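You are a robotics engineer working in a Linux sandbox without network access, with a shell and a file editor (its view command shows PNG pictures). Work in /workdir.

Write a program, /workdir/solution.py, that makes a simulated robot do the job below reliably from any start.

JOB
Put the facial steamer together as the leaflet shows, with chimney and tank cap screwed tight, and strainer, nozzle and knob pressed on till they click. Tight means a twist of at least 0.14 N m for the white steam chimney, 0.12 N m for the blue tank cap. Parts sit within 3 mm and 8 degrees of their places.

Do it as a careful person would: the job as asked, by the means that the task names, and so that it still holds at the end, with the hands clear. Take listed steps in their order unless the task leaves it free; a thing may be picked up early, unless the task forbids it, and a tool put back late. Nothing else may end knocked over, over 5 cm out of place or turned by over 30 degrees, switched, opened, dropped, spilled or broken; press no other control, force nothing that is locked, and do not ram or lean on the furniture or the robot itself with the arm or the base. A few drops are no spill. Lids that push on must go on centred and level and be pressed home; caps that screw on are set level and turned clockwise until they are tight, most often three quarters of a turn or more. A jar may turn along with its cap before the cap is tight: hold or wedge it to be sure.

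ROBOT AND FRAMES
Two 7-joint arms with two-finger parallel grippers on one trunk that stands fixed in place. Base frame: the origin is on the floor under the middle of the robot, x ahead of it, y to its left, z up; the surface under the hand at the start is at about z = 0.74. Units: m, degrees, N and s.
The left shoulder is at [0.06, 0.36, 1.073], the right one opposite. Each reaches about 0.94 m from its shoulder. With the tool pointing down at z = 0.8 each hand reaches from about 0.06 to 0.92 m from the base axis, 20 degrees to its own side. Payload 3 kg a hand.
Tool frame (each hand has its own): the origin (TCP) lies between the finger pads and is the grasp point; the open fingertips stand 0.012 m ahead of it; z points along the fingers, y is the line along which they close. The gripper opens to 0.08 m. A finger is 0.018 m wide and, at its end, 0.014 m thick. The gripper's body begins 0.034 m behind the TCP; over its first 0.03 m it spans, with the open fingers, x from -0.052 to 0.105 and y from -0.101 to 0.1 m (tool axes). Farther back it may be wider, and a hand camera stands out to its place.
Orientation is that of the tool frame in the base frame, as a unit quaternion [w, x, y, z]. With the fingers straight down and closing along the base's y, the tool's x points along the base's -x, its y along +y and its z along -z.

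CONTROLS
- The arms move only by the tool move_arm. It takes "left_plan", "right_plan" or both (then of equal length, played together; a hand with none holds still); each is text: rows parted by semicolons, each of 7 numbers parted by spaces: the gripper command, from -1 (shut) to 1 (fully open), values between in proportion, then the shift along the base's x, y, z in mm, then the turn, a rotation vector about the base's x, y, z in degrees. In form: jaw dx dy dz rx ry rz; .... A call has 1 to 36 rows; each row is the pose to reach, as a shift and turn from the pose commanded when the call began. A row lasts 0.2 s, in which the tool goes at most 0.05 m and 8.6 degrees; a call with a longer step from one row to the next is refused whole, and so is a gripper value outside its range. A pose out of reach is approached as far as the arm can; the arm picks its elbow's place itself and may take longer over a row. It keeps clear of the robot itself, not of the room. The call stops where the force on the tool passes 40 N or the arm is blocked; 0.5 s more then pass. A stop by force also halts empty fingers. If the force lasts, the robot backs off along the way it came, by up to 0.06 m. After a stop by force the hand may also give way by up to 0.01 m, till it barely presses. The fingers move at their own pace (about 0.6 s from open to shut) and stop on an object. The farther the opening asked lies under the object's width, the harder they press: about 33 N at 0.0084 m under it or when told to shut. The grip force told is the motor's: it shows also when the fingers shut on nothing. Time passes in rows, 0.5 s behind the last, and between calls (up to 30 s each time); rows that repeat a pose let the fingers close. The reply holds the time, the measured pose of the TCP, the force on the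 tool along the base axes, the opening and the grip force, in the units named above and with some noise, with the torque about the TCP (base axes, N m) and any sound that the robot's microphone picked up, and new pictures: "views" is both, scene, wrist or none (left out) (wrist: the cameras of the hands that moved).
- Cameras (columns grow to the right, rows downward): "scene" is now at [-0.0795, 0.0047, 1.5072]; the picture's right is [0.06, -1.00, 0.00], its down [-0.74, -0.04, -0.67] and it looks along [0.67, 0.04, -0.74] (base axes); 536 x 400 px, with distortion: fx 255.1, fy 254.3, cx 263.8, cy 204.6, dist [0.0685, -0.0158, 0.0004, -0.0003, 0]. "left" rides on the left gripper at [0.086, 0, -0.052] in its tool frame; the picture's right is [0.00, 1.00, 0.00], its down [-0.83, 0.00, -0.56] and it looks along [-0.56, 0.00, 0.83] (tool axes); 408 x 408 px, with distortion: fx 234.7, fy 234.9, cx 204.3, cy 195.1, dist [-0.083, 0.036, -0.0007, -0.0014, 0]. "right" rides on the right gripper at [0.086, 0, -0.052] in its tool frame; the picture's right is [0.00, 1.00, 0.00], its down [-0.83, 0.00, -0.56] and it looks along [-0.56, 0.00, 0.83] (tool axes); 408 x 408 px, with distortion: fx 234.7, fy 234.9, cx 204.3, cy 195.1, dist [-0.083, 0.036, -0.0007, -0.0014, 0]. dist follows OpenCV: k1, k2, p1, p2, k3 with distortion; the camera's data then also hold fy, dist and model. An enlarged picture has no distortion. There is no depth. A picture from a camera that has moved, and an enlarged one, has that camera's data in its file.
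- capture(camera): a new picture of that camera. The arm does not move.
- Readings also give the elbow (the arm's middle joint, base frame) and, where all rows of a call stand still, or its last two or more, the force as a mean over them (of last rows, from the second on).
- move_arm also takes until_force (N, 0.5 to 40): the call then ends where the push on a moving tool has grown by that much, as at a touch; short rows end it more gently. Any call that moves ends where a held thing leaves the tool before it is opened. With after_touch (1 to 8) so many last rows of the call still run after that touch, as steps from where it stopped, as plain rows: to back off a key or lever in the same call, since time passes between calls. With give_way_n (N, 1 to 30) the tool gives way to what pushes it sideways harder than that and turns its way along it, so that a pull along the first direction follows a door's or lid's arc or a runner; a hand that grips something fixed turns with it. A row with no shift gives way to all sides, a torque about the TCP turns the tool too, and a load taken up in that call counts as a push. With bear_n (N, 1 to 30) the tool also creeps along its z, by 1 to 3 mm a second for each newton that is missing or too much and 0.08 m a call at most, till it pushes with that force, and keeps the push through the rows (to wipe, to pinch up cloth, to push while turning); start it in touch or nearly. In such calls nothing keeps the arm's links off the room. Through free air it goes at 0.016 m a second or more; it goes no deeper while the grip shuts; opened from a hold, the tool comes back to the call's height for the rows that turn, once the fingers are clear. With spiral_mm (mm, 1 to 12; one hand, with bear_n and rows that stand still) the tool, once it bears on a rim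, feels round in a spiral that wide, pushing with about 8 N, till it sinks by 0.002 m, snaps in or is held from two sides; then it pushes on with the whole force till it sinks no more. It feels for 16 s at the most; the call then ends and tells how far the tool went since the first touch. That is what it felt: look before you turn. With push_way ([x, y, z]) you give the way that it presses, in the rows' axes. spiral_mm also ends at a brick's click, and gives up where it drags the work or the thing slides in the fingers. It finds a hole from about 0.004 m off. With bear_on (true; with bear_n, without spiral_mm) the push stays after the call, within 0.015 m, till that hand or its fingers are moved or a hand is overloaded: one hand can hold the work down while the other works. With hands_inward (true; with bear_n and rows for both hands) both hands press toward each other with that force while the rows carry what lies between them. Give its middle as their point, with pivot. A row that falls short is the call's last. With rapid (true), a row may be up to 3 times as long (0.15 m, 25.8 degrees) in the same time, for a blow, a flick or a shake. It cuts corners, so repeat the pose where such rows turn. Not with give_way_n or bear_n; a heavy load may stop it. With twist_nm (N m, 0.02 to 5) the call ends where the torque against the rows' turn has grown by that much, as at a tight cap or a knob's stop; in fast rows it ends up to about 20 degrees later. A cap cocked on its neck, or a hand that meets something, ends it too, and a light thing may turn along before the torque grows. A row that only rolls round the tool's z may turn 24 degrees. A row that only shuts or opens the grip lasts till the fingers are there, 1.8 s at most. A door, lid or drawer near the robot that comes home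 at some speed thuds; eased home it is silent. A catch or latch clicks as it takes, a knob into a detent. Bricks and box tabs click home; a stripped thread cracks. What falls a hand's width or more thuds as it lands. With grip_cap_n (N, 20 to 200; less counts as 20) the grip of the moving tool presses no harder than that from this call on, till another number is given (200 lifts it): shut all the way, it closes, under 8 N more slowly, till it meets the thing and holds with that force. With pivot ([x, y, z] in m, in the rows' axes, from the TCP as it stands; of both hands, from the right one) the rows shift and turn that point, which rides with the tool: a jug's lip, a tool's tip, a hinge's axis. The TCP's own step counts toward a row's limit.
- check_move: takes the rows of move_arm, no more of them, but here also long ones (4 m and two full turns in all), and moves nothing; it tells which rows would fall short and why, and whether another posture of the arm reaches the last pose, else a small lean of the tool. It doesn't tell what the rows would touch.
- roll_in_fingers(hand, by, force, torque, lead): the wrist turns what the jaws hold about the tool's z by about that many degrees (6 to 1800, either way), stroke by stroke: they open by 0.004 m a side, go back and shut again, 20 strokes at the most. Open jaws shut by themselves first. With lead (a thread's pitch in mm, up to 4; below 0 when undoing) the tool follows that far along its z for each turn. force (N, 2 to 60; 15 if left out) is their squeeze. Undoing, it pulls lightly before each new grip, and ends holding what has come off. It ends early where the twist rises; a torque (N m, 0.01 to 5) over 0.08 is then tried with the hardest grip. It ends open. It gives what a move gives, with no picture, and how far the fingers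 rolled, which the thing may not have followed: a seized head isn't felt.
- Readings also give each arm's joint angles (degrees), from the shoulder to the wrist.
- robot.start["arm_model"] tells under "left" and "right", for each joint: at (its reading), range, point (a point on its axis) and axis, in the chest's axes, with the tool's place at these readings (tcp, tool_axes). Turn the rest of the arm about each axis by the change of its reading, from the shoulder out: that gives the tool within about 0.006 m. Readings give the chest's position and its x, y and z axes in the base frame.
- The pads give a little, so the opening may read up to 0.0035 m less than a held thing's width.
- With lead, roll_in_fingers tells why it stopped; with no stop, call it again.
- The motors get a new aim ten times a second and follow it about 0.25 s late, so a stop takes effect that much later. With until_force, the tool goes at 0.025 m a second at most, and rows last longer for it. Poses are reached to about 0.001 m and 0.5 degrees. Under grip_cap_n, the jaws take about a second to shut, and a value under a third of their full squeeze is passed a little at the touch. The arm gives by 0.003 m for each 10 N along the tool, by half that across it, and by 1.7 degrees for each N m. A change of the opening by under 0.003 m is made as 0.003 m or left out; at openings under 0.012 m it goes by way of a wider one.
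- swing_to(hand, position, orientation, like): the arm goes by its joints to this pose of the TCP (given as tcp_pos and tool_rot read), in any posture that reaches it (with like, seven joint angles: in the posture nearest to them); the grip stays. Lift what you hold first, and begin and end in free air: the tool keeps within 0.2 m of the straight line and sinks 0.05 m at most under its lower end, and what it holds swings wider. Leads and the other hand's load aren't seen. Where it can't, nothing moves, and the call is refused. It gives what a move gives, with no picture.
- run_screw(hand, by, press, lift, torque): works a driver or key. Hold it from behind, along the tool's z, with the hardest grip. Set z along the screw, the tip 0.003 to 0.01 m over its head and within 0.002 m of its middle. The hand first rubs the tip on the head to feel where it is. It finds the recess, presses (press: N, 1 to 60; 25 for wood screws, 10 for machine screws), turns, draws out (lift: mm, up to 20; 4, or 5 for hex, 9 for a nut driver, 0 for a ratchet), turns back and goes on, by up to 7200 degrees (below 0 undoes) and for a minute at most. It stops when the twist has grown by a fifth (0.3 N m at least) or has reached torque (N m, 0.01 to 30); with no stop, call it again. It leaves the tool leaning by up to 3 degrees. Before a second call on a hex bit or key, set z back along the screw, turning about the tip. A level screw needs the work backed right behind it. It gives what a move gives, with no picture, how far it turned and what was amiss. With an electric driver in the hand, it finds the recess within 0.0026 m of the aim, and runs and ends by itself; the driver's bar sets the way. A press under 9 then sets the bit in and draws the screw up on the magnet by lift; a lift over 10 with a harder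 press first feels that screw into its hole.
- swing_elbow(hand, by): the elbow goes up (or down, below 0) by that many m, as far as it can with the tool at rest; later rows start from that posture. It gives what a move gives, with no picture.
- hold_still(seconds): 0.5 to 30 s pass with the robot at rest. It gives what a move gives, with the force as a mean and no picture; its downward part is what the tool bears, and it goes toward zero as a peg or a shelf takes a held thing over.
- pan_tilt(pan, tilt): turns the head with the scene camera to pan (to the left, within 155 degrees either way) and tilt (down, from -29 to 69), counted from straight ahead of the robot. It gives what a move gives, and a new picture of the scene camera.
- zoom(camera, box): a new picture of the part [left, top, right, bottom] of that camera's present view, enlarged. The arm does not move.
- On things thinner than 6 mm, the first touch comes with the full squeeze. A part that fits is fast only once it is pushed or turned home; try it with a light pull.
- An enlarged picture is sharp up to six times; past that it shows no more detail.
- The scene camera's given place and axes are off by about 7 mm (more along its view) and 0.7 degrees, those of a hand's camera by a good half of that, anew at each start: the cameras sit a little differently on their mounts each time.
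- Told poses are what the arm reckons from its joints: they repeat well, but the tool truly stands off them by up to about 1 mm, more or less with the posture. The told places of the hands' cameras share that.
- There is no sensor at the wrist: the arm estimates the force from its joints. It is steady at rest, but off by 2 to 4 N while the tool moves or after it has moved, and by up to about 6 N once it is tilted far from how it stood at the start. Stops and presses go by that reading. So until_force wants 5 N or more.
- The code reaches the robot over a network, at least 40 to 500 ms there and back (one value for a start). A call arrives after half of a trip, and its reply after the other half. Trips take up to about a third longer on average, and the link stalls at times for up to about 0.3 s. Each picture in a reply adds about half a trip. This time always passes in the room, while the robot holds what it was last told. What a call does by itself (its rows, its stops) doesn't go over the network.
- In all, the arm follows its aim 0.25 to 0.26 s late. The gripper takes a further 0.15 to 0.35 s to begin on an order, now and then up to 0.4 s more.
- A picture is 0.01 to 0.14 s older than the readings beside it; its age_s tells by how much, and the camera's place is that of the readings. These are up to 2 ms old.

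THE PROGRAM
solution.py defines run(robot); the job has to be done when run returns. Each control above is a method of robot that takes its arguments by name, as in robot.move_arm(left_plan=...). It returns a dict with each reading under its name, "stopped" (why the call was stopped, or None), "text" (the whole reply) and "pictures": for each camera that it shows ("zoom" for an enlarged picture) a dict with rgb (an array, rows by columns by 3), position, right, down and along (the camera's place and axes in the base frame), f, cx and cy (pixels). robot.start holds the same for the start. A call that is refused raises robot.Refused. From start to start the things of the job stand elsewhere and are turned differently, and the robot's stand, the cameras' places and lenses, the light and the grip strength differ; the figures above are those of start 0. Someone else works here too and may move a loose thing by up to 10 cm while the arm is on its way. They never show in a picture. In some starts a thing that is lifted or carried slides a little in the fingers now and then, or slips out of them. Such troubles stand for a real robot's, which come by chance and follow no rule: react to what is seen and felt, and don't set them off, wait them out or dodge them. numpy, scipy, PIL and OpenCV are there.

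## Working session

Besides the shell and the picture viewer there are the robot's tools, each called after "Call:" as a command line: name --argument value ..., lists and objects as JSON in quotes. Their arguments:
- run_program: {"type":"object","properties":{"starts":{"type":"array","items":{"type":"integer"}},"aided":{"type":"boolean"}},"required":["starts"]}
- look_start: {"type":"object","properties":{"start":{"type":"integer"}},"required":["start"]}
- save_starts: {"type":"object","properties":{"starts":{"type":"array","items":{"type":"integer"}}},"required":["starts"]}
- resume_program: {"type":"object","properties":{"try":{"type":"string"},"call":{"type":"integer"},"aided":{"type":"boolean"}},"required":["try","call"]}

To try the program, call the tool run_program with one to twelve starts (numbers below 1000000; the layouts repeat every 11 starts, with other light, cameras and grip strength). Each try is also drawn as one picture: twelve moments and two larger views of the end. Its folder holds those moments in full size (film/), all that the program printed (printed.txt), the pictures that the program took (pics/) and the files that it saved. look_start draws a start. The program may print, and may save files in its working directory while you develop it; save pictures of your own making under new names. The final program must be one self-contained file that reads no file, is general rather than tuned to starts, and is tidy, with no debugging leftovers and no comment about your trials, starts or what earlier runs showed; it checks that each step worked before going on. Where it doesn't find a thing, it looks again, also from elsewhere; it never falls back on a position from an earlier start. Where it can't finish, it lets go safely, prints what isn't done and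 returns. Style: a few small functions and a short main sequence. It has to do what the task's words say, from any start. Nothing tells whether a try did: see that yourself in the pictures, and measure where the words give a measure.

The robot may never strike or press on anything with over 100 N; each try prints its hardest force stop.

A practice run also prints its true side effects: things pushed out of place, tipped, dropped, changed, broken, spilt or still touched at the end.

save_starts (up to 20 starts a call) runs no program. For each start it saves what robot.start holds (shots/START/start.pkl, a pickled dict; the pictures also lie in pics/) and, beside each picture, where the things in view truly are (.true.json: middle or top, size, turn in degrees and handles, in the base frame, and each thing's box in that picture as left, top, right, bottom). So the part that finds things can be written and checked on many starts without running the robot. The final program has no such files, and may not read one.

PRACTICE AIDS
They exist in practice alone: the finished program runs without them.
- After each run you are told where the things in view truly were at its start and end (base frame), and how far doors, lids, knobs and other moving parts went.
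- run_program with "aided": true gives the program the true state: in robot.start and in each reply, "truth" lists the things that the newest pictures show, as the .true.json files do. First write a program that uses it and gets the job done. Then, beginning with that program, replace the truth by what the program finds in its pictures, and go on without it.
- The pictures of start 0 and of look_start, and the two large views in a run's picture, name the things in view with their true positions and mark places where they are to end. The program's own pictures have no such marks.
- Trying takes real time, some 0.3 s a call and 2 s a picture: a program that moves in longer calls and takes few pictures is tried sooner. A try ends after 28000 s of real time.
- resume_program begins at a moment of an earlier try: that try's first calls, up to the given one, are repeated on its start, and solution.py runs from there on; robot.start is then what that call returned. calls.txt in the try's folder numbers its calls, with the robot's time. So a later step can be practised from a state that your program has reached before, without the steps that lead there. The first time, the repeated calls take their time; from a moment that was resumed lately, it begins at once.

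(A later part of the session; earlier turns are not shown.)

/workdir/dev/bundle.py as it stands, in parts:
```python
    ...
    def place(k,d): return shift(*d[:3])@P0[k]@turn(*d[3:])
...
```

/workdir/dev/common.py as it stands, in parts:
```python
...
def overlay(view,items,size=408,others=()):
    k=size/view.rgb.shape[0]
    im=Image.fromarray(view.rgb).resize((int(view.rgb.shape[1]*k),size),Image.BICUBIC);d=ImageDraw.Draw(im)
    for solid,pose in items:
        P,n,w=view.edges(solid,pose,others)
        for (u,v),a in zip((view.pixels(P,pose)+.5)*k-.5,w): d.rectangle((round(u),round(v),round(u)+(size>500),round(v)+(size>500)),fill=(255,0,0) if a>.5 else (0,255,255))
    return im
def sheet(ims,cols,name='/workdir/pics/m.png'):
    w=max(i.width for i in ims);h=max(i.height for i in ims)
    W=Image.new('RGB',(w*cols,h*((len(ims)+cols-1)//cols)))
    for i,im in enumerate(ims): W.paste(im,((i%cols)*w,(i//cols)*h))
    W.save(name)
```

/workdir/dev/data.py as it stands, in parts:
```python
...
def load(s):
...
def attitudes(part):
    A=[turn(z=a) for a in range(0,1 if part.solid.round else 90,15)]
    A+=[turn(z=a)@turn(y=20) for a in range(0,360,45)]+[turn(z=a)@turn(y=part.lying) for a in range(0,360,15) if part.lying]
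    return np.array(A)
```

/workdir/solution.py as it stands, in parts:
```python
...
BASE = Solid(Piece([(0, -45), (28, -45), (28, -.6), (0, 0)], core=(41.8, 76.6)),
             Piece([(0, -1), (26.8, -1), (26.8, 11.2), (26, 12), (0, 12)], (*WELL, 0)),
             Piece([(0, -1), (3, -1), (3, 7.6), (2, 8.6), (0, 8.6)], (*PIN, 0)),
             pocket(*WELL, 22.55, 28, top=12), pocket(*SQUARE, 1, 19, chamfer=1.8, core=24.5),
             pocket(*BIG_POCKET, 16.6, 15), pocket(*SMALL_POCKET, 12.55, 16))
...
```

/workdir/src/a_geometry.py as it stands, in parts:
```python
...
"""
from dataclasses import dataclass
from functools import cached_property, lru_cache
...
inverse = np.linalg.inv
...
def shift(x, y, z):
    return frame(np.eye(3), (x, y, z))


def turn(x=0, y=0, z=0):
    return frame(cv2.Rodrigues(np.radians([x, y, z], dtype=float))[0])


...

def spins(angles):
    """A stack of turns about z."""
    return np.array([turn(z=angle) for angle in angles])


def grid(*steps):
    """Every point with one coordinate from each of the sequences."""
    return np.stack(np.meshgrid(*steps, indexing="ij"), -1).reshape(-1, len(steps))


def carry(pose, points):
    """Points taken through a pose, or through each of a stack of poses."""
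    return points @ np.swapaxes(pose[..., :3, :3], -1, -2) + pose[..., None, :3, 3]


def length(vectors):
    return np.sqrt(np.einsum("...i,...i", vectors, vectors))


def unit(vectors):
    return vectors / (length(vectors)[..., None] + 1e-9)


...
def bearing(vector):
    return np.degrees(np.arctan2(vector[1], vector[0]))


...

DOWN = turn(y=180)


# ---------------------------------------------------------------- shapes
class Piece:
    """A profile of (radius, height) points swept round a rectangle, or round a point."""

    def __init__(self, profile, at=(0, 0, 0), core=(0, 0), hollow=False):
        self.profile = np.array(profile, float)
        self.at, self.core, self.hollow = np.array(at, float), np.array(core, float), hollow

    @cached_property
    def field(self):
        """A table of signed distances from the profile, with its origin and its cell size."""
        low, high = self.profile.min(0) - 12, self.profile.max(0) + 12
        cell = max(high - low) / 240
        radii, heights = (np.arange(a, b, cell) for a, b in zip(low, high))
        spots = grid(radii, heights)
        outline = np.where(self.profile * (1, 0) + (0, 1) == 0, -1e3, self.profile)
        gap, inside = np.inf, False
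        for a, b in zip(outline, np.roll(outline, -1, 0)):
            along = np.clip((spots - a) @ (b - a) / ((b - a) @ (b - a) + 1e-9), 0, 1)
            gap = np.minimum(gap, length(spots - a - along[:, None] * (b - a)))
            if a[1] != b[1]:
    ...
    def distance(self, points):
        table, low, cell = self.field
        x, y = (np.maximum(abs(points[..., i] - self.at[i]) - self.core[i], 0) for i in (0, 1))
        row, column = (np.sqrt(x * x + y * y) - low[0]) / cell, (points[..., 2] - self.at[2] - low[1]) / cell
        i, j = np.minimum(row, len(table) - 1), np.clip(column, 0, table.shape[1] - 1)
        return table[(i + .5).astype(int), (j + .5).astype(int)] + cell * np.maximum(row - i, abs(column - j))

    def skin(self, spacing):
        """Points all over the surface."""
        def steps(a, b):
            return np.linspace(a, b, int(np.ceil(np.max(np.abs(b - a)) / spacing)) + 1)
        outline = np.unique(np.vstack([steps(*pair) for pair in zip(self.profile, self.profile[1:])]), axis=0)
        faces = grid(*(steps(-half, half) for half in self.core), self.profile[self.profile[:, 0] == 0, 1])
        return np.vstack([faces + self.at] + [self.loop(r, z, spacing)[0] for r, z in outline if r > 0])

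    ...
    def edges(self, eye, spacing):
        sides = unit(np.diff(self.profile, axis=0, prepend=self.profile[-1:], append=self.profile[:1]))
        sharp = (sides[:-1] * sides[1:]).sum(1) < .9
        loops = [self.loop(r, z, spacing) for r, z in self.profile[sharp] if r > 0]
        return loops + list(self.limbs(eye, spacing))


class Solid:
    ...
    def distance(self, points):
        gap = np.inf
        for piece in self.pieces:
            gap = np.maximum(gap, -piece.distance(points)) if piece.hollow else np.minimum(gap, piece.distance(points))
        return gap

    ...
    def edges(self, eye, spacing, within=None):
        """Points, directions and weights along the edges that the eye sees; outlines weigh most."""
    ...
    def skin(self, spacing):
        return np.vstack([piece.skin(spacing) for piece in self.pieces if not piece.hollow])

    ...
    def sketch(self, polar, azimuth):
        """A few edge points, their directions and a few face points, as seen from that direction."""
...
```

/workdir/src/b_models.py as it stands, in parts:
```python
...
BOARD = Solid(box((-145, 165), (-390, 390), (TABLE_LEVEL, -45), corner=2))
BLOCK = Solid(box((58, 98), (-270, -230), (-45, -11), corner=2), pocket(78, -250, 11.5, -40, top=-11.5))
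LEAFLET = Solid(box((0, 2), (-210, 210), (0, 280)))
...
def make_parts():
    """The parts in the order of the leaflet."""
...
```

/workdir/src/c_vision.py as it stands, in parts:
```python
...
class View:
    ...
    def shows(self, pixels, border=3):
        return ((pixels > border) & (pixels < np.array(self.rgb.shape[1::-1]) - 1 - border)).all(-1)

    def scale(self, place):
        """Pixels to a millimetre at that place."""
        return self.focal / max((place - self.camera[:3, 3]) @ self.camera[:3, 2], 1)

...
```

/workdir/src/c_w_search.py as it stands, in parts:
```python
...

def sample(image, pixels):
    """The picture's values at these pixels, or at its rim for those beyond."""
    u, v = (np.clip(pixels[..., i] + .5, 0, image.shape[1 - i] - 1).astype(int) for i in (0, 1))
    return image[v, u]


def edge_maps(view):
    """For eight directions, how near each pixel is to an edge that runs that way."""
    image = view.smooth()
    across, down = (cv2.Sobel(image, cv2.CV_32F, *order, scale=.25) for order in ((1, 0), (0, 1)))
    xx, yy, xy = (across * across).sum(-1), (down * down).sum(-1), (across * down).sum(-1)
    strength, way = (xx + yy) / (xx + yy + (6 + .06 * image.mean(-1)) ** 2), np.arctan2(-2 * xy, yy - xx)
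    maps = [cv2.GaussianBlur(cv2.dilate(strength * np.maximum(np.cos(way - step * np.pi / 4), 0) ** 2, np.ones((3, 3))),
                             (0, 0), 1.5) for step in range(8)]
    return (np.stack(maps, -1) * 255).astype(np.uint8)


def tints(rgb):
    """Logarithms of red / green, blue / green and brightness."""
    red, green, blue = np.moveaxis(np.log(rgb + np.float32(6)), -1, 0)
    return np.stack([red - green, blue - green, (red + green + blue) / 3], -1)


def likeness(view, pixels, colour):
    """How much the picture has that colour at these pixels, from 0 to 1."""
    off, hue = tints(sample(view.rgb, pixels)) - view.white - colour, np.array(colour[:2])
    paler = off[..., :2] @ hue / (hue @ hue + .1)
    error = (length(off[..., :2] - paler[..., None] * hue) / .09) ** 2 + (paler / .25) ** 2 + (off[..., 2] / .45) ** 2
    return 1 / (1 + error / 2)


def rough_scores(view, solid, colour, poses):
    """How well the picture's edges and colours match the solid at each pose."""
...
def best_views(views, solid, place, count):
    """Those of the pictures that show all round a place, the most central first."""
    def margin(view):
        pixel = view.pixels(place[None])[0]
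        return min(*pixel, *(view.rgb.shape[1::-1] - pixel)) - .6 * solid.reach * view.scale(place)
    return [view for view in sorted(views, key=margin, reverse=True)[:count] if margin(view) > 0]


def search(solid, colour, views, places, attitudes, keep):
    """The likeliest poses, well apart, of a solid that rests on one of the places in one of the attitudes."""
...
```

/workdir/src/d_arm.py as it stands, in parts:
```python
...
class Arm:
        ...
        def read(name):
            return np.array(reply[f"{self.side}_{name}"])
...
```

```bash
cd /workdir && cat build.sh dev/common.py dev/data.py dev/cal2.py dev/truth.py dev/t.py dev/show.py dev/lay.py dev/exp1.py dev/exp2.py; python3 dev/lay.py
```

```text
#!/bin/bash
cd /workdir; cat src/[a-z]_*.py "$@" > solution.py; python3 -m py_compile solution.py
import os
os.environ['OPENBLAS_NUM_THREADS']='1'
import pickle,sys,time,glob
from PIL import Image,ImageDraw
for _f in sorted(glob.glob('/workdir/src/[a-z]_*.py')): exec(compile(open(_f).read(),_f,'exec'))
from shapes0 import FULL,SHORT
np.set_printoptions(suppress=True,linewidth=200,precision=2)
def overlay(view,items,size=408,others=()):
    k=size/view.rgb.shape[0]
    im=Image.fromarray(view.rgb).resize((int(view.rgb.shape[1]*k),size),Image.BICUBIC);d=ImageDraw.Draw(im)
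    for solid,pose in items:
        P,n,w=view.edges(solid,pose,others)
        for (u,v),a in zip((view.pixels(P,pose)+.5)*k-.5,w): d.rectangle((round(u),round(v),round(u)+(size>500),round(v)+(size>500)),fill=(255,0,0) if a>.5 else (0,255,255))
    return im
def sheet(ims,cols,name='/workdir/pics/m.png'):
    w=max(i.width for i in ims);h=max(i.height for i in ims)
    W=Image.new('RGB',(w*cols,h*((len(ims)+cols-1)//cols)))
    for i,im in enumerate(ims): W.paste(im,((i%cols)*w,(i//cols)*h))
    W.save(name)
from common import *
cal=pickle.load(open('/workdir/dev/cal.pkl','rb'))
def load(s):
    d=pickle.load(open(f'/workdir/runs/006_start{s}/log.pkl','rb'));B=cal[s]['baseleft'];white={}
    for side in('left','right'):
        V=[View(l['pic'],cal[s][side]) for l in d['log'] if l['tag']=='base' and l['side']==side]
        white[side]=np.median(np.vstack([tints(sample(v.rgb,v.pixels(grid([-10,55],[-10,0,10,95],[0.]),B))) for v in V]),0)
    V={tag:[] for tag in('survey','close')}
    for l in d['log']:
        if l['tag'] in V: v=View(l['pic'],cal[s][l['side']],white=white[l['side']]);v.t=l.get('t');V[l['tag']].append(v)
    return d,B,V,{t['name']:t for t in d['start']['truth']}
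def attitudes(part):
    A=[turn(z=a) for a in range(0,1 if part.solid.round else 90,15)]
    A+=[turn(z=a)@turn(y=20) for a in range(0,360,45)]+[turn(z=a)@turn(y=part.lying) for a in range(0,360,15) if part.lying]
    return np.array(A)
from common import *
out={}
for s in range(11):
    d=pickle.load(open(f'../runs/006_start{s}/log.pkl','rb'))
    b=[t for t in d['start']['truth'] if t['name']=='steamer base'][0]['centre'];B=shift(b[0]*1000,b[1]*1000,793)
    out[s]={}
    for side in('left','right'):
        V=[View(l['pic']) for l in d['log'] if l['tag']=='base' and l['side']==side]
        t0=time.time()
        x,sh=fit(BASE,V,lambda x,v:v.told@inverse(nudge(x[4:]))@inverse(v.told)@B@nudge([*x[:3],0,0,x[3]]),[5,5,5,2,5,5,5,.5,.5,.5],(6,4,3,2,1.5,1,.7,.5,.5))
        out[s][side]=nudge(x[4:]);out[s]['base'+side]=B@nudge([*x[:3],0,0,x[3]])
        res=[]
        for v in V:
            v.camera=v.told@out[s][side]
            y,sh2=fit(BASE,[v],lambda y,v:out[s]['base'+side]@nudge([*y[:3],0,0,y[3]]),[3,3,3,1],(1,.6,.4));res.append(y[:3])
        print(s,side,x,round(sh,2),'%.1fs'%(time.time()-t0),np.abs(res).max(0))
pickle.dump(out,open('cal.pkl','wb'))
sheet([overlay(v,[(BASE,out[s]['baseright'])],612) for v in V[1:4]],3)
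from data import *
parts=make_parts();out={};col={p.name:[] for p in parts};ims=[]
for s in range(11):
    d,B,V,T=load(s);out[s]={}
    for p in parts:
        t=T[p.name];c=np.array(t['centre'])*1000;vs=[v for v in V['close'] if v.t['name']==p.name]+best_views(V['survey'],p.solid,c,2)
        best=None
        for a in (range(0,360,30) if t['tilt'] else [0]):
            P=shift(*c)@turn(z=a)@turn(y=t['tilt'])@turn(z=(t['yaw']-a)*(not p.solid.round))@shift(*-p.solid.middle)
            sc=np.mean([rough_scores(v,p.solid,p.colour,P[None])[0,0] for v in vs])
            if best is None or sc>best[0]: best=sc,P
        P,sh=settle(p.solid,best[1],vs,[3,3,3,10,10,5*(not p.solid.round)],(4,3,2,1.5,1,.7,.5),[(BASE,B)])
        out[s][p.name]=P;e=carry(P,p.solid.middle)[0]-c
        if length(e)>1.8 or sh<.55 or abs(tilt_of(P)-t['tilt'])>2.5: print(s,p.name,e,round(sh,2),round(tilt_of(P)),t['tilt'],len(vs));ims.append(overlay(vs[0],[(p.solid,P)],250))
        for v in best_views(V['survey'],p.solid,c,3):
            F=p.solid.skin(3);F=F[~p.solid.hides(F,carry(inverse(P),v.camera[:3,3])[0],.2)];F=p.solid.middle+(.85 if 'ring' not in p.name else 1)*(F-p.solid.middle)
            col[p.name].append(np.median(tints(sample(v.rgb,v.pixels(F,P))),0)-v.white)
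    P,sh=settle(BLOCK,B,best_views(V['survey'],BLOCK,carry(B,BLOCK.middle)[0],4),[5,5,2,0,0,2],(5,3,2,1,.7));print(s,'block',(inverse(B)@P)[:3,3],round(sh,2))
for n,c in col.items(): print('%-22s'%n,np.median(c,0),np.percentile(c,5,0),np.percentile(c,95,0))
pickle.dump(out,open('poses.pkl','wb'));sheet(ims,7)
from data import *
from bundle import bundle
obs=[];poses={};cams={}
for s in (0,1,3,4,6,10):
    d,B,V,T=load(s);poses[s]=B
    for i,v in enumerate(best_views(V['survey'],BLOCK,carry(B,BLOCK.middle)[0],4)): cams[s,i]=inverse(v.told)@v.camera;obs.append((v,s,(s,i)))
    P=B@LEAFLET_PLACE
    vs=[v for v in V['survey'] if len(v.edges(LEAFLET,P)[0])>10]
    x,sh=fit(LEAFLET,vs,lambda x,v:B@shift(x[0],x[1],0)@turn(z=x[2])@LEAFLET_PLACE,[10,20,2],(12,8,5,3,2,1))
    print(s,len(vs),x,sh)
bld=lambda x,y,a,b,h,r:Solid(box((x-a,x+a),(y-b,y+b),(-45,h),corner=2),pocket(x,y,r,-40,top=h))
p,sh=bundle(bld,dict(x=70,y=-250,a=20,b=20,h=-11,r=11.5),obs,poses,lambda k:[.3,.3,.1,.01,.01,.01],cams,[.2]*3+[.01]*3,(3,2,2,1.5,1,.7,.5),sig=3)
sheet([overlay(o[0],[(bld(**p),poses[o[1]])],612) for o in obs[:2]]+[overlay(vs[1],[(LEAFLET,B@shift(x[0],x[1],0)@turn(z=x[2])@LEAFLET_PLACE)],612)],3)
from common import *
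L=pickle.load(open(glob.glob(f'../runs/{sys.argv[1]}/log.pkl')[0],'rb'));size=int(sys.argv[2]);cols=int(sys.argv[3]);ims=[]
for l in L:
    if len(sys.argv)>4 and not any(k in l['tag'] for k in sys.argv[4:]): continue
    im=Image.fromarray(l['rgb']).rotate(180).resize((size,size),Image.BICUBIC);ImageDraw.Draw(im).text((3,3),l['tag'],fill=(255,255,0));ims.append(im)
sheet(ims,cols)
from common import *
names=list(FULL)
print('   base    '+' '.join('%-13s'%n[:8] for n in names))
for s in range(11):
    st=pickle.load(open(f'../runs/006_start{s}/log.pkl','rb'))['start']
    T={t['name']:t for t in st['truth']}
    b=np.array(T['steamer base']['centre'])*1000
    row='%2d %3d,%-4d'%(s,b[0],b[1])
    for n in names:
        t=T.get(FULL[n])
        row+=' %-13s'%('?' if t is None else '%d,%d%s'%(t['centre'][0]*1000,t['centre'][1]*1000,'/%d'%t['tilt'] if t['tilt'] else ''))
    print(row)
print(st['arm_model']['left'])

import sys,pickle
LOG=[]
FULL=dict(boiler='steel boiler cup',filter='blue scale filter',ring='orange seal ring',chimney='white steam chimney',basket='gold aroma basket',stone='red aroma stone',nozzle='pink steam nozzle',tank='blue water tank',strainer='grey tank strainer',cap='blue tank cap',knob='black steam knob',cup='yellow measuring cup',vial='rose oil vial',hood='flared face hood',base='steamer base')
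def say(A,tag):
    t=A.text; 
    print('%-16s'%tag,A.measured[:3,3].round(1),'cmd',(A.pose-A.measured)[:3,3].round(1),'F',A.force,'T',A.torque,'w %.1f g %.0f'%(A.width,A.squeeze),'|',A.stopped,'|',t.split('time_s')[0][:400].replace('\n',' '));sys.stdout.flush()
def snap(A,p,span,tag):
    v=A.look(np.array(p,float),span);LOG.append(dict(tag=tag,side=A.side,rgb=v.rgb,told=v.told,f=v.focal,c=v.centre,tool=A.measured,width=A.width))
    pickle.dump(LOG,open('log.pkl','wb'))
def at(p,yaw=0): return shift(*p)@turn(z=yaw)@DOWN
def up(A,z=1020): P=A.pose.copy();P[2,3]=z;return P
def run(robot):
    sys.stdout=open('out.txt','w');np.set_printoptions(suppress=True)
    L,R=Arm(robot,'left'),Arm(robot,'right')
    T={t['name']:t for t in robot.start['truth']}
    b=np.array(T['steamer base']['centre'])*1000;b[2]=793
    def locate(A,name,yaw=0):
        c=np.array(T[FULL[name]]['centre'])*1000
        A.move(up(A),at((c[0],c[1],1020),yaw),at((c[0],c[1],900),yaw))
        for t in robot.capture(camera=A.side)['truth']: T[t['name']]=t
        t=T[FULL[name]];c=np.array(t['centre'])*1000;c[2]=t['foot_top_z'][0]*1000
        return c,t
    def pick(A,name,h,w,yaw=0,off=(0,0,0)):
        for k in range(3):
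            c,t=locate(A,name,yaw)
            if name=='tank': yaw=(t['yaw']+45)%90-45
            A.grip(w);A.move(at(c+off+(0,0,h+30),yaw));A.move(at(c+off+(0,0,h),yaw),pace=10,until_force=10)
            A.grip(0);say(A,name+' grip')
            A.move(up(A,c[2]+h+30),pace=10);A.move(up(A))
            if A.width>1: break
        snap(A,A.measured[:3,3]-(0,0,h/2),90,name+' held');return c
    def put(A,name,xy,z,yaw=0,above=35,force=8,off=(0,0,0)):
        p=b+(*xy,z)+off
        A.move(at((p[0],p[1],1020),yaw),at(p+(0,0,above),yaw),rest=2);say(A,name+' hover');snap(A,p-(0,0,10),110,name+' hover')
        A.move(at(p-(0,0,2),yaw),pace=4,until_force=force);say(A,name+' down')
        if A.measured[2,3]>p[2]+3:
            A.play([A.pose]*3,bear_n=10,spiral_mm=4);say(A,name+' spiral')
        snap(A,p-(0,0,10),100,name+' down')
    def leave(A,name,w):
        p=A.measured[:3,3].copy();A.grip(w);A.move(up(A,p[2]+40),pace=20,rest=2);snap(A,p-(0,0,10),110,name+' left');A.move(up(A))
    def touch(A,p,tag):
        A.grip(0);A.move(at((p[0],p[1],1020)),at(p+np.array([0,0,22])),rest=2);A.move(at(p+np.array([0,0,6])),pace=2,until_force=6);say(A,tag)
        A.control if 0 else None
        A.note(robot.hold_still(seconds=1));say(A,tag+' still');A.move(up(A))
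    if T[FULL['chimney']]['tilt']==0:
        R.move(at((400,-480,1050)))
        touch(L,b+(-10,5,0),'top');touch(L,b+(-110,70,-45),'board')
        pick(L,'boiler',53.5,60);put(L,'boiler',WELL,-28+53.5,above=50);leave(L,'boiler',56)
        pick(L,'filter',59.5,30);put(L,'filter',WELL,-25+59.5,above=55);leave(L,'filter',26)
        pick(L,'ring',16,20,off=(0,24.7,0));put(L,'ring',WELL,21+12+1,off=(0,24.7,0),above=30)
        L.grip(8);say(L,'ring open');snap(L,b+(*WELL,20),90,'ring open');leave(L,'ring',8)
        L.grip(47);put(L,'ringpress',WELL,20+12,above=20);leave(L,'ringpress',47)
        pick(L,'chimney',76,60,yaw=60);put(L,'chimney',WELL,3+76,yaw=100,above=45)
        for k in range(4):
            rows=between(L.pose,L.pose@turn(z=170),50,8)
            L.play(rows,bear_n=6,twist_nm=.2);say(L,'screw');print(L.text)
            if L.stopped: break
            L.grip(56);L.play(between(L.pose,L.pose@turn(z=-170),50,22));L.grip(0)
        L.note(robot.hold_still(seconds=1));say(L,'still')
        L.control('roll_in_fingers',by=360,force=30,torque=.2,lead=3);say(L,'roll');print(L.text)
        leave(L,'chimney',60)
        pick(L,'nozzle',26,62);put(L,'nozzle',WELL,3+87+26)
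        L.move(shift(0,0,-14)@L.pose,pace=2,until_force=30);say(L,'nozzle press');print(L.text)
        leave(L,'nozzle',60)
        pick(L,'hood',80,30,off=(0,50.5,0));put(L,'hood',WELL,3+87+10+80,off=(0,50.5,0),above=40);leave(L,'hood',20)
        R.move(at((500,-200,1000),20));snap(R,b+(16,47,100),330,'end')
    else:
        L.move(at((400,480,1050)))
        touch(R,b+(-10,5,0),'top')
        pick(R,'tank',68,70);put(R,'tank',SQUARE,-19+68);leave(R,'tank',66)
        pick(R,'strainer',39.5,44);put(R,'strainer',SQUARE,-19+89-26+39.5)
        R.move(shift(0,0,-8)@R.pose,pace=2,until_force=30);say(R,'strainer press');print(R.text)
        leave(R,'strainer',40)
        pick(R,'cap',22,52);put(R,'cap',SQUARE,-19+77+22)
        for k in range(3):
            R.control('roll_in_fingers',by=720,force=30,torque=.18,lead=3);say(R,'roll');print(R.text)
            if 'twist' in R.text: break
        leave(R,'cap',52)
        pick(R,'knob',15,44);put(R,'knob',PIN,15,above=25)
        R.move(shift(0,0,-12)@R.pose,pace=2,until_force=30);say(R,'knob press');print(R.text)
        leave(R,'knob',40)
        pick(R,'vial',50,32);put(R,'vial',SMALL_POCKET,-16+50);leave(R,'vial',30)
        L.move(at((500,200,1000),-20));snap(L,b+(0,0,30),250,'end')

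import sys
def run(robot):
    sys.stdout=open('out.txt','w');np.set_printoptions(suppress=True)
    print(list(robot.start))
    A=Arm.__new__(Arm);A.robot=robot
    A.side='left' if robot.start['left_width']<.06 else 'right'
    A.note(robot.start);A.pose=A.measured;A.opening=0
    w=A.width+12;tot=0;done=False
    name='white steam chimney' if A.side=='left' else 'blue tank cap'
    def truth():
        T={t['name']:t for t in robot.capture(camera='scene')['truth']}
        print('   truth',[(n[-7:],T[n]['centre'],T[n]['yaw']) for n in (name,'steamer base','blue water tank') if n in T])
    truth()
    for k in range(5):
        for i in range(12):
            A.play([shift(0,0,-.125*j/3)@A.pose@turn(z=5*j) for j in (1,2,3,3,3,3)]);tot+=15
            print(tot,'yaw %.1f z %.1f'%(bearing(-A.measured[:,0]),A.measured[2,3]),'F',A.force,'T',A.torque,[l for l in A.text.split('\n') if 'heard' in l or 'stop' in l]);sys.stdout.flush()
            if abs(A.torque[2])>.3: truth()
            if abs(A.torque[2])>.9 or 'crack' in A.text: done=True;break
        truth()
        if done or tot>=720: break
        A.grip(w);A.play(between(A.pose,A.pose@turn(z=-90),50,22)+between(A.pose@turn(z=-90),A.pose@turn(z=-180),50,22));A.grip(0)
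    A.grip(w);A.move(shift(0,0,60)@A.pose);truth()
   base    boiler        filter        ring          chimney       basket        stone         nozzle        tank          strainer      cap           knob          cup           vial          hood         Traceback (most recent call last):
  File "/workdir/dev/lay.py", line 5, in <module>
    st=pickle.load(open(f'../runs/006_start{s}/log.pkl','rb'))['start']
                   ~~~~^^^^^^^^^^^^^^^^^^^^^^^^^^^^^^^^^^^^^^
FileNotFoundError: [Errno 2] No such file or directory: '../runs/006_start0/log.pkl'
```

View /workdir/start0/pics/000_scene.png

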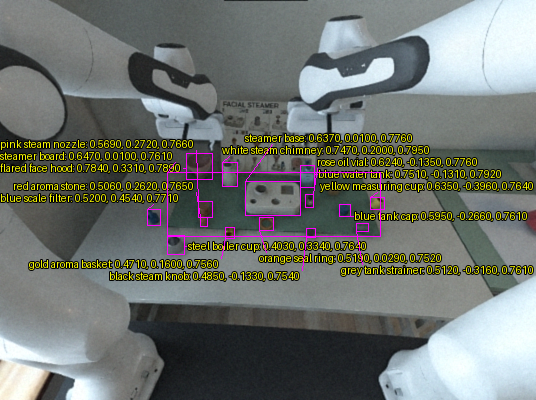

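```bash
cd /workdir/dev && python3 lay.py | cut -c1-260; sed -i 's/box((58, 98), (-270, -230), (-45, -11), corner=2), pocket(78, -250, 11.5, -40, top=-11.5)/box((50.3, 89.7), (-270.2, -230.8), (-45, -11), corner=2), pocket(70, -250.5, 11.4, -40, top=-11.5)/' ../src/b_models.py; cat > t.py <<'E'
from data import *
d,B,V,T=load(5)
print([ (l['tag'],l['side']) for l in d['log']][:30])
for l in d['log']:
    if l['tag']=='survey': print(l['side'],np.array(l['pic']['position']),np.array(l['pic']['along']),l['pic']['f'],l['pic']['rgb'].shape)
sheet([Image.fromarray(v.rgb).rotate(180).resize((306,306)) for v in V['survey']],6)
E
python3 t.py
```

```text
   base    boiler        filter        ring          chimney       basket        stone         nozzle        tank          strainer      cap           knob          cup           vial          hood         
 0 637,10   403,334       520,454       519,29        747,200       471,160/79    506,262       569,272       751,-131      512,-316/84   595,-266      485,-133/28   635,-396/19   624,-135      784,331      
 1 637,10   600,248       561,422/15    483,350/13    732,163/100   760,54        470,160/90    507,253       517,40        628,-373/81   520,-94       510,-365      708,-453      504,-245      718,288      
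 2 637,60   591,323       502,499       589,494       488,45/92     354,301       713,495       419,146       504,-63       734,-320/82   595,-97       742,15        778,-152      539,-295      885,426/69   
 3 637,-40  749,14        499,124       515,241       867,249/100   595,274       740,175       644,140       678,-463      777,-414/84   482,-238/20   445,11        658,-357      781,-105      707,324      
 4 687,10   543,261       556,190       586,416/11    748,257/100   632,165       652,311       686,440       702,-162      713,-436      451,-119      635,-379      504,20/90     851,-267      918,327      
 5 687,160  553,41        763,423       571,539       666,332/100   772,331       929,446       564,259       826,-171      640,-221/84   656,-276      787,282       578,-111      652,25        736,519      
 6 687,10   568,192       677,156       666,321       834,412/108   544,40        788,75        521,275/11    547,-320      694,-170/84   795,-50       715,-388/26   870,-286/17   475,-110      541,414/11   
 7 637,-90  480,276/19    658,352       514,73        634,224/100   766,16        519,141       651,112       760,-63       746,-382/84   672,-494/16   735,-296      590,-266      587,-524      795,222      
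 8 687,110  680,257       498,171/90    529,247/12    697,464/100   822,155       570,478       429,272       579,-245      833,-87/84    717,-278      843,-254      569,-159      576,-7        851,447      
 9 687,160  530,309/19    648,430       546,493       755,334/100   672,360       705,572       816,167       650,-245/12   796,78/84     795,-145      812,-236/32   565,-159      664,0         817,502      
10 637,10   590,223       409,78        598,458       747,200       462,296/79    668,284       580,361       779,-249      895,-291/84   876,-394      564,-215      476,-168/19   623,-260      880,341/68   
{'at': [5.81, 9.76, 2.45, 113.83, -0.7, 56.43, 8.51], 'range': [[-164.0, 164.0], [-99.0, 99.0], [-164.0, 164.0], [6.0, 174.0], [-164.0, 164.0], [-33.0, 179.0], [-209.0, 119.0]], 'point': [[0.06, 0.36, 0.0], [0.06, 0.36, 0.0], [0.1133, 0.3546, 0.3114], [0.1937,
[('scene', 'scene'), ('base', 'left'), ('base', 'left'), ('base', 'left'), ('base', 'left'), ('base', 'left'), ('base', 'left'), ('survey', 'left'), ('survey', 'left'), ('survey', 'left'), ('survey', 'left'), ('survey', 'left'), ('survey', 'left'), ('fingers', 'left'), ('fingers', 'left'), ('close', 'left'), ('close', 'left'), ('close', 'left'), ('close', 'left'), ('close', 'left'), ('close', 'left'), ('close', 'left'), ('close', 'left'), ('close', 'left'), ('close', 'left'), ('close', 'left'), ('close', 'left'), ('close', 'left'), ('close', 'left'), ('close', 'left')]
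left [0.42 0.24 1.09] [ 0.41 -0.   -0.91] 338.0 (408, 408, 3)
left [0.42 0.41 1.09] [ 0.41 -0.01 -0.91] 338.0 (408, 408, 3)
left [0.42 0.58 1.09] [ 0.41 -0.   -0.91] 338.0 (408, 408, 3)
left [0.64 0.58 1.09] [ 0.41 -0.   -0.91] 338.0 (408, 408, 3)
left [0.64 0.41 1.09] [ 0.41 -0.   -0.91] 338.0 (408, 408, 3)
left [0.64 0.24 1.09] [ 0.41 -0.   -0.91] 338.0 (408, 408, 3)
right [0.42 0.08 1.09] [ 0.41  0.   -0.91] 338.0 (408, 408, 3)
right [ 0.42 -0.09  1.09] [ 0.41  0.   -0.91] 338.0 (408, 408, 3)
right [ 0.42 -0.26  1.09] [ 0.41  0.   -0.91] 338.0 (408, 408, 3)
right [ 0.64 -0.26  1.09] [ 0.41  0.   -0.91] 338.0 (408, 408, 3)
right [ 0.64 -0.09  1.09] [ 0.41  0.   -0.91] 338.0 (408, 408, 3)
right [0.64 0.02 1.09] [ 0.41  0.   -0.91] 338.0 (408, 408, 3)
```

View /workdir/pics/m.png

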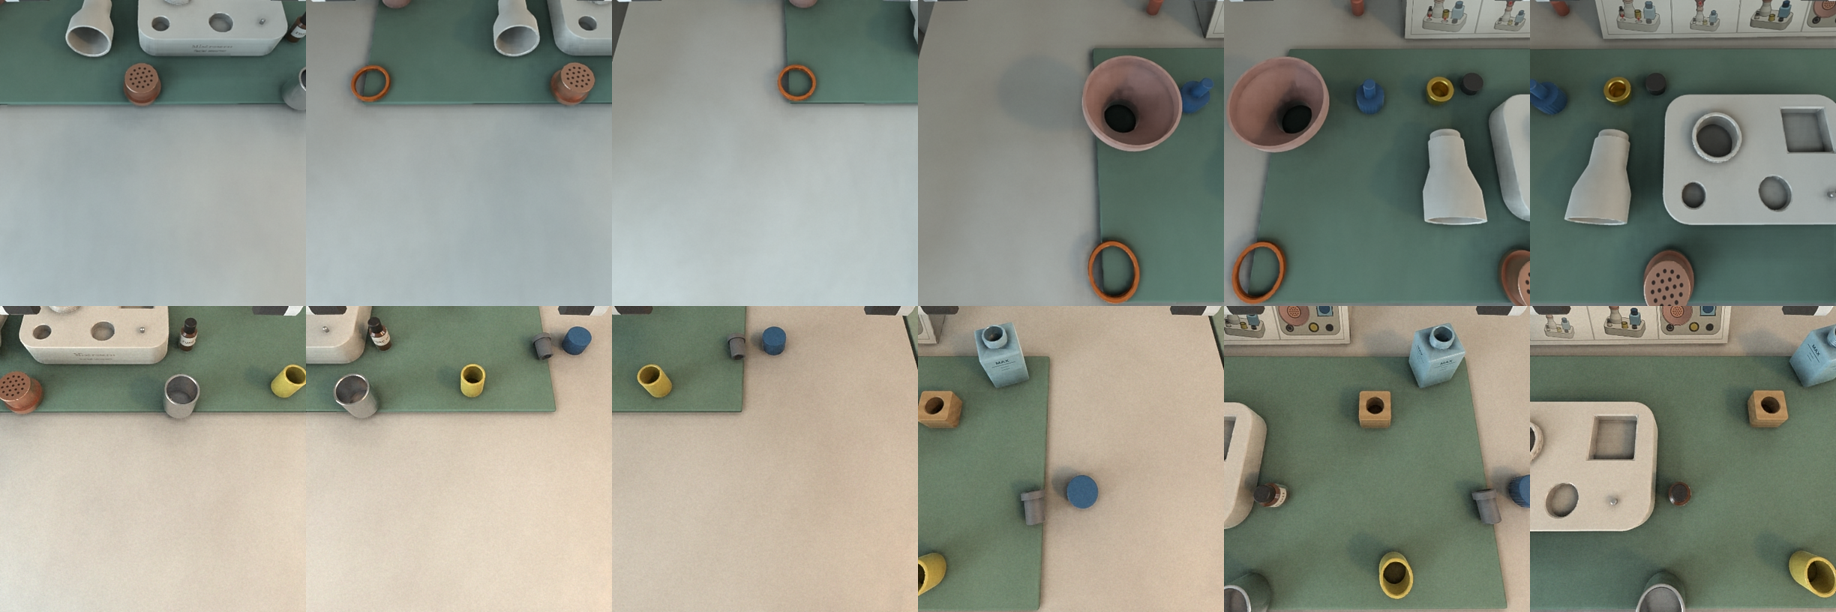

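```bash
cd /workdir/dev && cat > ts.py <<'E'
from data import *
parts=make_parts();poses=pickle.load(open('poses.pkl','rb'))
for s in map(int,sys.argv[1:]):
    d,B,V,T=load(s)
    G=grid(np.arange(-350,330,5.),np.arange(-560,560,5.),[TABLE_LEVEL])
    G[:,2]+=8*(BOARD.distance(G+(0,0,4))<0)
    G=G[(BASE.distance(G*(1,1,0)+(0,0,-30))>5)]
    G=carry(B,G);row=[];t0=time.time()
    for p in parts:
        P=poses[s][p.name];c=carry(P,p.solid.middle)[0]
        F=search(p.solid,p.colour,V['survey'],G,attitudes(p),6)
        ok=[length(carry(Q,p.solid.middle)[0]-c)<12 and abs(Q[:3,2]@P[:3,2])>.85 and (p.reversible or Q[:3,2]@P[:3,2]>0) for Q,_ in F]
        if not ok[0]: row.append('%s:%s(%.2f/%.2f)v%d'%(SHORT[p.name],ok.index(True) if any(ok) else '-',F[ok.index(True)][1] if any(ok) else 0,F[0][1],len(best_views(V['survey'],p.solid,c,9))))
    print(s,'%.1fs'%(time.time()-t0),*row,flush=True)
E
(python3 ts.py 0 1 2 3 4 5 > a.txt &  python3 ts.py 6 7 8 9 10 > b.txt; wait); cat a.txt b.txt
```

```text
Traceback (most recent call last):
  File "/workdir/dev/ts.py", line 11, in <module>
    F=search(p.solid,p.colour,V['survey'],G,attitudes(p),6)
  File "/workdir/src/c_w_search.py", line 98, in search
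    middles, found = carry(poses, solid.middle)[:, 0], []
                     ~~~~~^^^^^^^^^^^^^^^^^^^^^
  File "/workdir/src/a_geometry.py", line 51, in carry
    return points @ np.swapaxes(pose[..., :3, :3], -1, -2) + pose[..., None, :3, 3]
           ~~~~~~~~~~~~~~~~~~~~~~~~~~~~~~~~~~~~~~~~~~~~~~~~^~~~~~~~~~~~~~~~~~~~~~~~
numpy._core._exceptions._ArrayMemoryError: Unable to allocate 6.09 GiB for an array with shape (16500, 16500, 3) and data type float64
Traceback (most recent call last):
  File "/workdir/dev/ts.py", line 11, in <module>
    F=search(p.solid,p.colour,V['survey'],G,attitudes(p),6)
  File "/workdir/src/c_w_search.py", line 98, in search
    middles, found = carry(poses, solid.middle)[:, 0], []
                     ~~~~~^^^^^^^^^^^^^^^^^^^^^
  File "/workdir/src/a_geometry.py", line 51, in carry
    return points @ np.swapaxes(pose[..., :3, :3], -1, -2) + pose[..., None, :3, 3]
           ~~~~~~~~~~~~~~~~~~~~~~~~~~~~~~~~~~~~~~~~~~~~~~~~^~~~~~~~~~~~~~~~~~~~~~~~
numpy._core._exceptions._ArrayMemoryError: Unable to allocate 6.09 GiB for an array with shape (16500, 16500, 3) and data type float64
```

```bash
cd /workdir/dev && sed -i 's/    return points @ np.swapaxes(pose/    return np.atleast_2d(points) @ np.swapaxes(pose/' ../src/a_geometry.py
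(python3 ts.py 0 1 2 3 4 5 > a.txt &  python3 ts.py 6 7 8 9 10 > b.txt; wait); cat a.txt b.txt
```

```text
0 18.1s strainer:1(0.26/0.31)v4 hood:-(0.00/0.18)v2
1 17.5s
2 16.5s boiler:-(0.00/0.20)v4 chimney:-(0.00/0.14)v2 knob:-(0.00/0.37)v2 vial:-(0.00/0.24)v4 hood:-(0.00/0.12)v0
3 15.4s chimney:-(0.00/0.14)v0 vial:1(0.25/0.27)v3
4 18.7s hood:-(0.00/0.07)v0
5 17.7s chimney:-(0.00/0.14)v2
6 17.4s strainer:1(0.23/0.26)v2
7 15.7s chimney:-(0.00/0.20)v2 strainer:2(0.21/0.32)v2 hood:-(0.00/0.13)v2
8 17.5s filter:1(0.27/0.27)v2 chimney:-(0.00/0.22)v2 hood:-(0.00/0.08)v0
9 16.9s chimney:-(0.00/0.15)v2 strainer:1(0.22/0.26)v3 knob:-(0.00/0.37)v2
10 22.1s strainer:-(0.00/0.18)v0 cap:-(0.00/0.35)v0 vial:-(0.00/0.14)v5 hood:-(0.00/0.05)v0
```

```bash
cd /workdir/dev && cat > ts2.py <<'E'
from data import *
parts={SHORT[p.name]:p for p in make_parts()};poses=pickle.load(open('poses.pkl','rb'));ims=[]
for a in sys.argv[1:]:
    s,n=a.split(':');s=int(s);p=parts[n]
    d,B,V,T=load(s);P=poses[s][p.name];c=carry(P,p.solid.middle)[0]
    vs=best_views(V['survey'],p.solid,c,3)
    print(a,[rough_scores(v,p.solid,p.colour,P[None])[0] for v in vs])
    ims+=[overlay(v,[(p.solid,P)],306).rotate(180) for v in vs[:2]]
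sheet(ims,6)
E
python3 ts2.py 0:hood 2:boiler 2:chimney 2:knob 2:vial 5:chimney 7:hood 9:knob 10:vial
```

```text
0:hood [array([0.67, 0.61]), array([0.62, 0.67])]
2:boiler [array([0.72, 0.52]), array([0.76, 0.35]), array([0.74, 0.35])]
2:chimney [array([0.67, 0.7 ]), array([0.6 , 0.71])]
2:knob [array([0.62, 0.71]), array([0.51, 0.37])]
2:vial [array([0.61, 0.49]), array([0.68, 0.49]), array([0.65, 0.51])]
5:chimney [array([0.77, 0.88]), array([0.75, 0.83])]
7:hood [array([0.55, 0.65]), array([0.63, 0.7 ])]
9:knob [array([0.67, 0.78]), array([0.7 , 0.73])]
10:vial [array([0.55, 0.57]), array([0.6 , 0.52]), array([0.53, 0.39])]
```

View /workdir/pics/m.png

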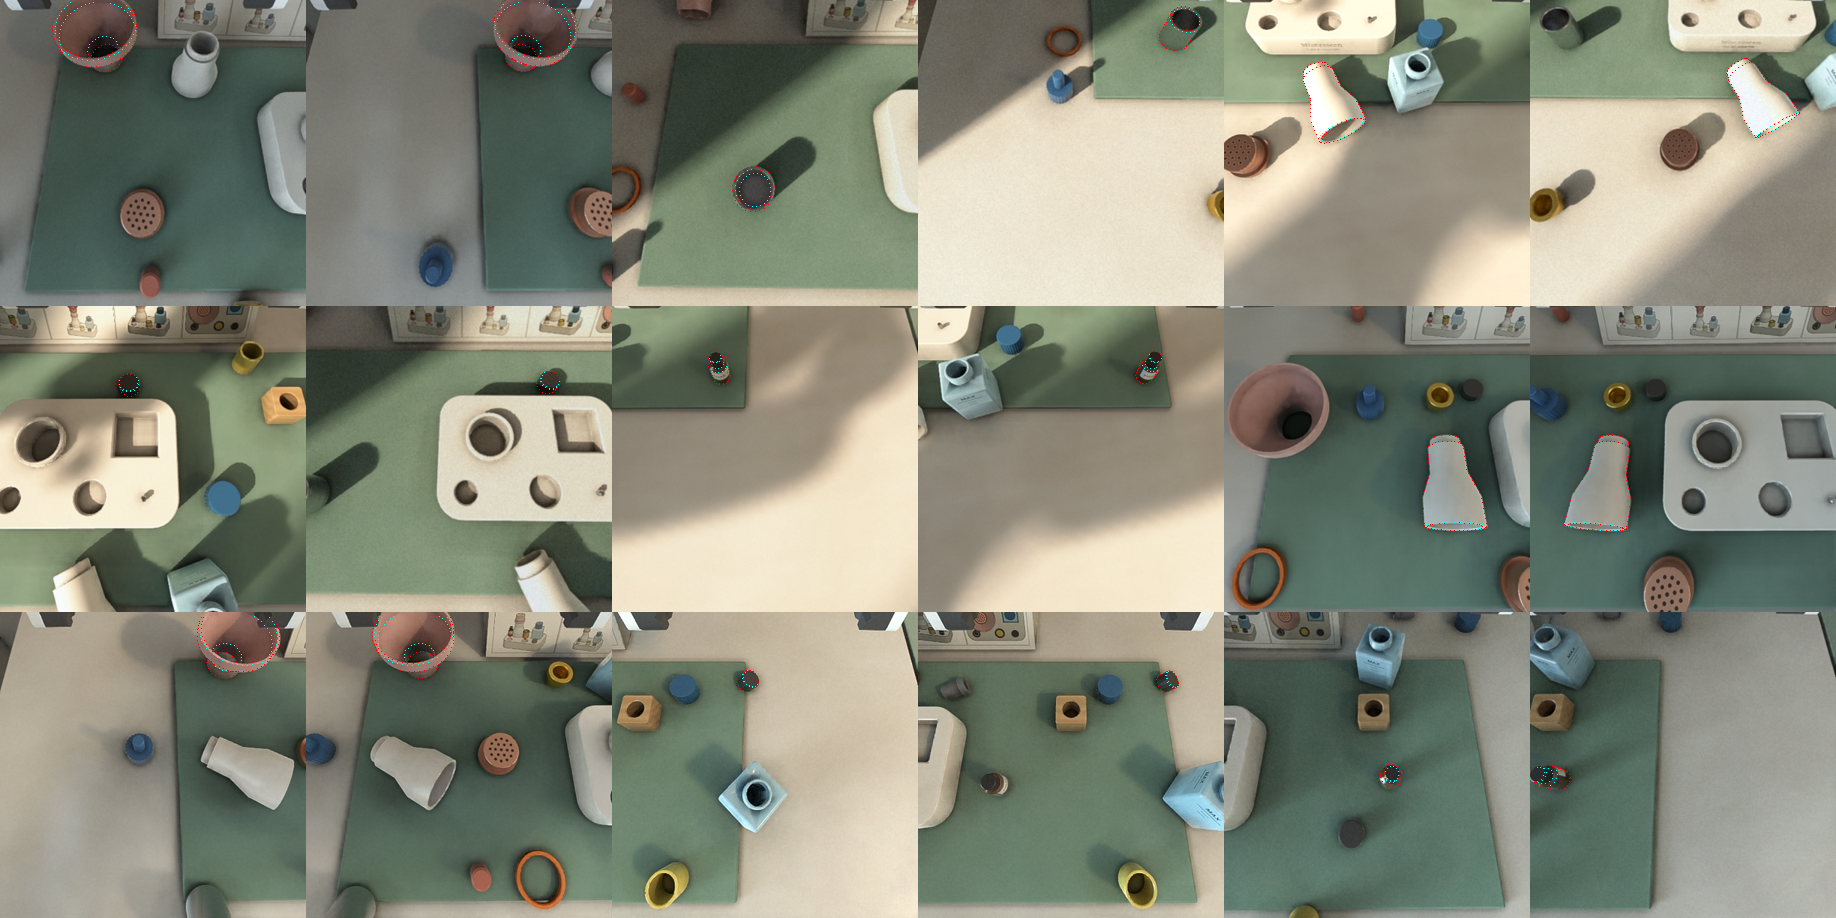

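```bash
cd /workdir && python3 - <<'E'
import re
s=open('src/c_vision.py').read()
s=s.replace('''    @cached_property
    def edge_maps(self):
        return edge_maps(self)

''','''    def shrunk(self, factor):
        small = copy(self)
        small.rgb = cv2.resize(self.rgb, None, fx=factor, fy=factor, interpolation=cv2.INTER_AREA)
        small.focal, small.centre = self.focal * factor, (self.centre + .5) * factor - .5
        return small

''')
open('src/c_vision.py','w').write(s)
s=open('src/a_geometry.py').read()
s=s.replace("from dataclasses import","from copy import copy\nfrom dataclasses import")
open('src/a_geometry.py','w').write(s)
s=open('src/c_w_search.py').read()
head=s[:s.index('def likeness')]
head=head.replace("    return (np.stack(maps, -1) * 255).astype(np.uint8)","    return np.stack(maps, -1)")
tail='''def colour_map(view, colour):
    """How much each pixel has that colour, from 0 to 1."""
    off, hue = tints(view.rgb) - np.float32(view.white + np.array(colour)), np.float32(colour[:2])
    paler = off[..., :2] @ hue / (hue @ hue + .1)
    error = (length(off[..., :2] - paler[..., None] * hue) / .09) ** 2 + (paler / .25) ** 2 + (off[..., 2] / .45) ** 2
    return 1 / (1 + error / 2)


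def promise_map(edges, colours):
    """How much the surroundings of each pixel have the colour, and edges that run every way."""
    busy = cv2.blur(edges[..., :4] + edges[..., 4:], (45, 45))
    return np.sqrt(np.maximum(np.sort(busy, -1)[..., :2].mean(-1), 0)) * cv2.blur(colours, (19, 19))


def rough_scores(view, edges, colours, solid, poses):
    """How well a picture's edges and its colours match the solid at each pose."""
    eye = unit(carry(inverse(poses), view.camera[:3, 3])[:, 0] - solid.middle)
    polar, azimuth = np.degrees(np.arccos(eye[:, 2])), bearing(eye.T)
    if solid.round:
        poses, azimuth = poses @ SPINS[azimuth.astype(int)], 0 * azimuth
    keys, scores = (polar / 12).round() * 100 + (azimuth / 15).round() % 24, np.zeros((len(poses), 2))
    for key in np.unique(keys):
        group = poses[keys == key]
        points, ways, faces = solid.sketch(key // 100 * 12, key % 100 * 15)
        pixels = view.pixels(points, group)
        way = (bearing((view.pixels(points + ways, group) - pixels).T).T / 22.5).round().astype(int)
        along, athwart = (sample(edges, pixels, (way + step) % 8).mean(1) for step in (0, 4))
        scores[keys == key] = np.c_[along - .7 * athwart, sample(colours, view.pixels(faces, group)).mean(1)]
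    return scores


def best_views(views, solid, place, count):
    """Those of the pictures that show all round a place, the most central first."""
    def margin(view):
        pixel = view.pixels(place[None])[0]
        return min(*pixel, *(view.rgb.shape[1::-1] - pixel)) - .4 * solid.reach * view.scale(place)
    return [view for view in sorted(views, key=margin, reverse=True)[:count] if margin(view) > 0]


def search(solid, colour, views, places, attitudes, keep):
    """The likeliest poses, well apart, of a solid that rests on one of the places in one of the attitudes."""
    resting = attitudes @ shift(*-solid.middle)
    resting[:, 2, 3] -= carry(resting, solid.skin(4))[..., 2].min(1)
    middles, sights = places + (0, 0, solid.middle[2]), []
    promise, count = np.zeros(len(places)), np.zeros(len(places)) + .2
    for view in views:
        seen = view.shows(view.pixels(middles), 12)
        if seen.any():
            view = view.shrunk(min(26 / solid.reach / view.scale(np.median(middles[seen], 0)), 1))
            maps = edge_maps(view), colour_map(view, colour)
            promise[seen] += sample(promise_map(*maps), view.pixels(middles[seen])) ** .5
            count += seen
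            sights.append((view, [layer.astype(np.float16) for layer in maps], seen))
    chosen = np.argsort(-promise / count)[:600]
    poses = resting + np.zeros((len(chosen), 1, 1, 1))
    poses[..., :3, 3] += places[chosen, None]
    scores = np.zeros((*poses.shape[:2], 2))
    for view, maps, seen in sights:
        found = rough_scores(view, *maps, solid, poses[seen[chosen]].reshape(-1, 4, 4))
        scores[seen[chosen]] += found.reshape(-1, len(resting), 2)
    scores, poses = (scores / count[chosen, None, None]).prod(-1).ravel(), poses.reshape(-1, 4, 4)
    middles, found = carry(poses, solid.middle)[:, 0], []
    for _ in range(keep):
        found.append((poses[scores.argmax()], scores.max()))
        near = length(middles - middles[scores.argmax()]) < solid.reach * .7
        scores[near] *= np.where(poses[near, :3, 2] @ found[-1][0][:3, 2] > .8, 0, .8)
    return found
'''
head=head.replace('''def sample(image, pixels):''','''def sample(image, pixels, *layer):''').replace("    return image[v, u]","    return image[(v, u, *layer)]")
open('src/c_w_search.py','w').write(head+tail)
s=open('src/a_geometry.py').read()
s=s.replace('''def spins(angles):
    """A stack of turns about z."""
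    return np.array([turn(z=angle) for angle in angles])


''','').replace("DOWN = turn(y=180)\n","DOWN = turn(y=180)\nSPINS = np.array([turn(z=angle) for angle in range(360)])\n")
open('src/a_geometry.py','w').write(s)
E
cd dev; cat > ts.py <<'E'
from data import *
parts=make_parts();poses=pickle.load(open('poses.pkl','rb'))
for s in map(int,sys.argv[1:]):
    d,B,V,T=load(s);row=[];t0=time.time()
    for p in parts:
        st=p.solid.reach/6
        G=grid(np.arange(-350,330,st),np.arange(-560,560,st),[TABLE_LEVEL])
        G[:,2]+=8*(BOARD.distance(G+(0,0,4))<0)
        G=G[(BASE.distance(G*(1,1,0)+(0,0,-30))>5)&~((G[:,0]>170)&(abs(G[:,1])<190))]
        G=carry(B,G)
        P=poses[s][p.name];c=carry(P,p.solid.middle)[0]
        F=search(p.solid,p.colour,V['survey'],G,attitudes(p),6)
        ok=[length(carry(Q,p.solid.middle)[0]-c)<12 and abs(Q[:3,2]@P[:3,2])>.85 and (p.reversible or Q[:3,2]@P[:3,2]>0) for Q,_ in F]
        if not ok[0]: row.append('%s:%s(%.2f/%.2f)v%d'%(SHORT[p.name],ok.index(True) if any(ok) else '-',F[ok.index(True)][1] if any(ok) else 0,F[0][1],len(best_views(V['survey'],p.solid,c,9))))
    print(s,'%.1fs'%(time.time()-t0),*row,flush=True)
E
(python3 ts.py 0 1 2 3 4 5 > a.txt &  python3 ts.py 6 7 8 9 10 > b.txt; wait); cat a.txt b.txt
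```

```text
0 23.3s strainer:3(0.23/0.31)v4
1 22.0s
2 20.6s chimney:1(0.26/0.27)v2 knob:-(0.00/0.39)v3 vial:-(0.00/0.25)v4 hood:-(0.00/0.16)v0
3 19.7s chimney:-(0.00/0.28)v0 vial:2(0.23/0.30)v3
4 20.9s cup:1(0.25/0.33)v2 hood:-(0.00/0.17)v0
5 20.4s ring:1(0.16/0.23)v4 stone:-(0.00/0.20)v0 hood:1(0.25/0.37)v2
6 23.7s strainer:1(0.24/0.26)v4
7 19.0s strainer:3(0.21/0.32)v2 hood:-(0.00/0.33)v2
8 21.6s hood:-(0.00/0.33)v2
9 22.2s strainer:1(0.24/0.25)v3 knob:-(0.00/0.39)v2
10 22.2s strainer:-(0.00/0.18)v0 cap:2(0.18/0.39)v2 hood:-(0.00/0.14)v0
```

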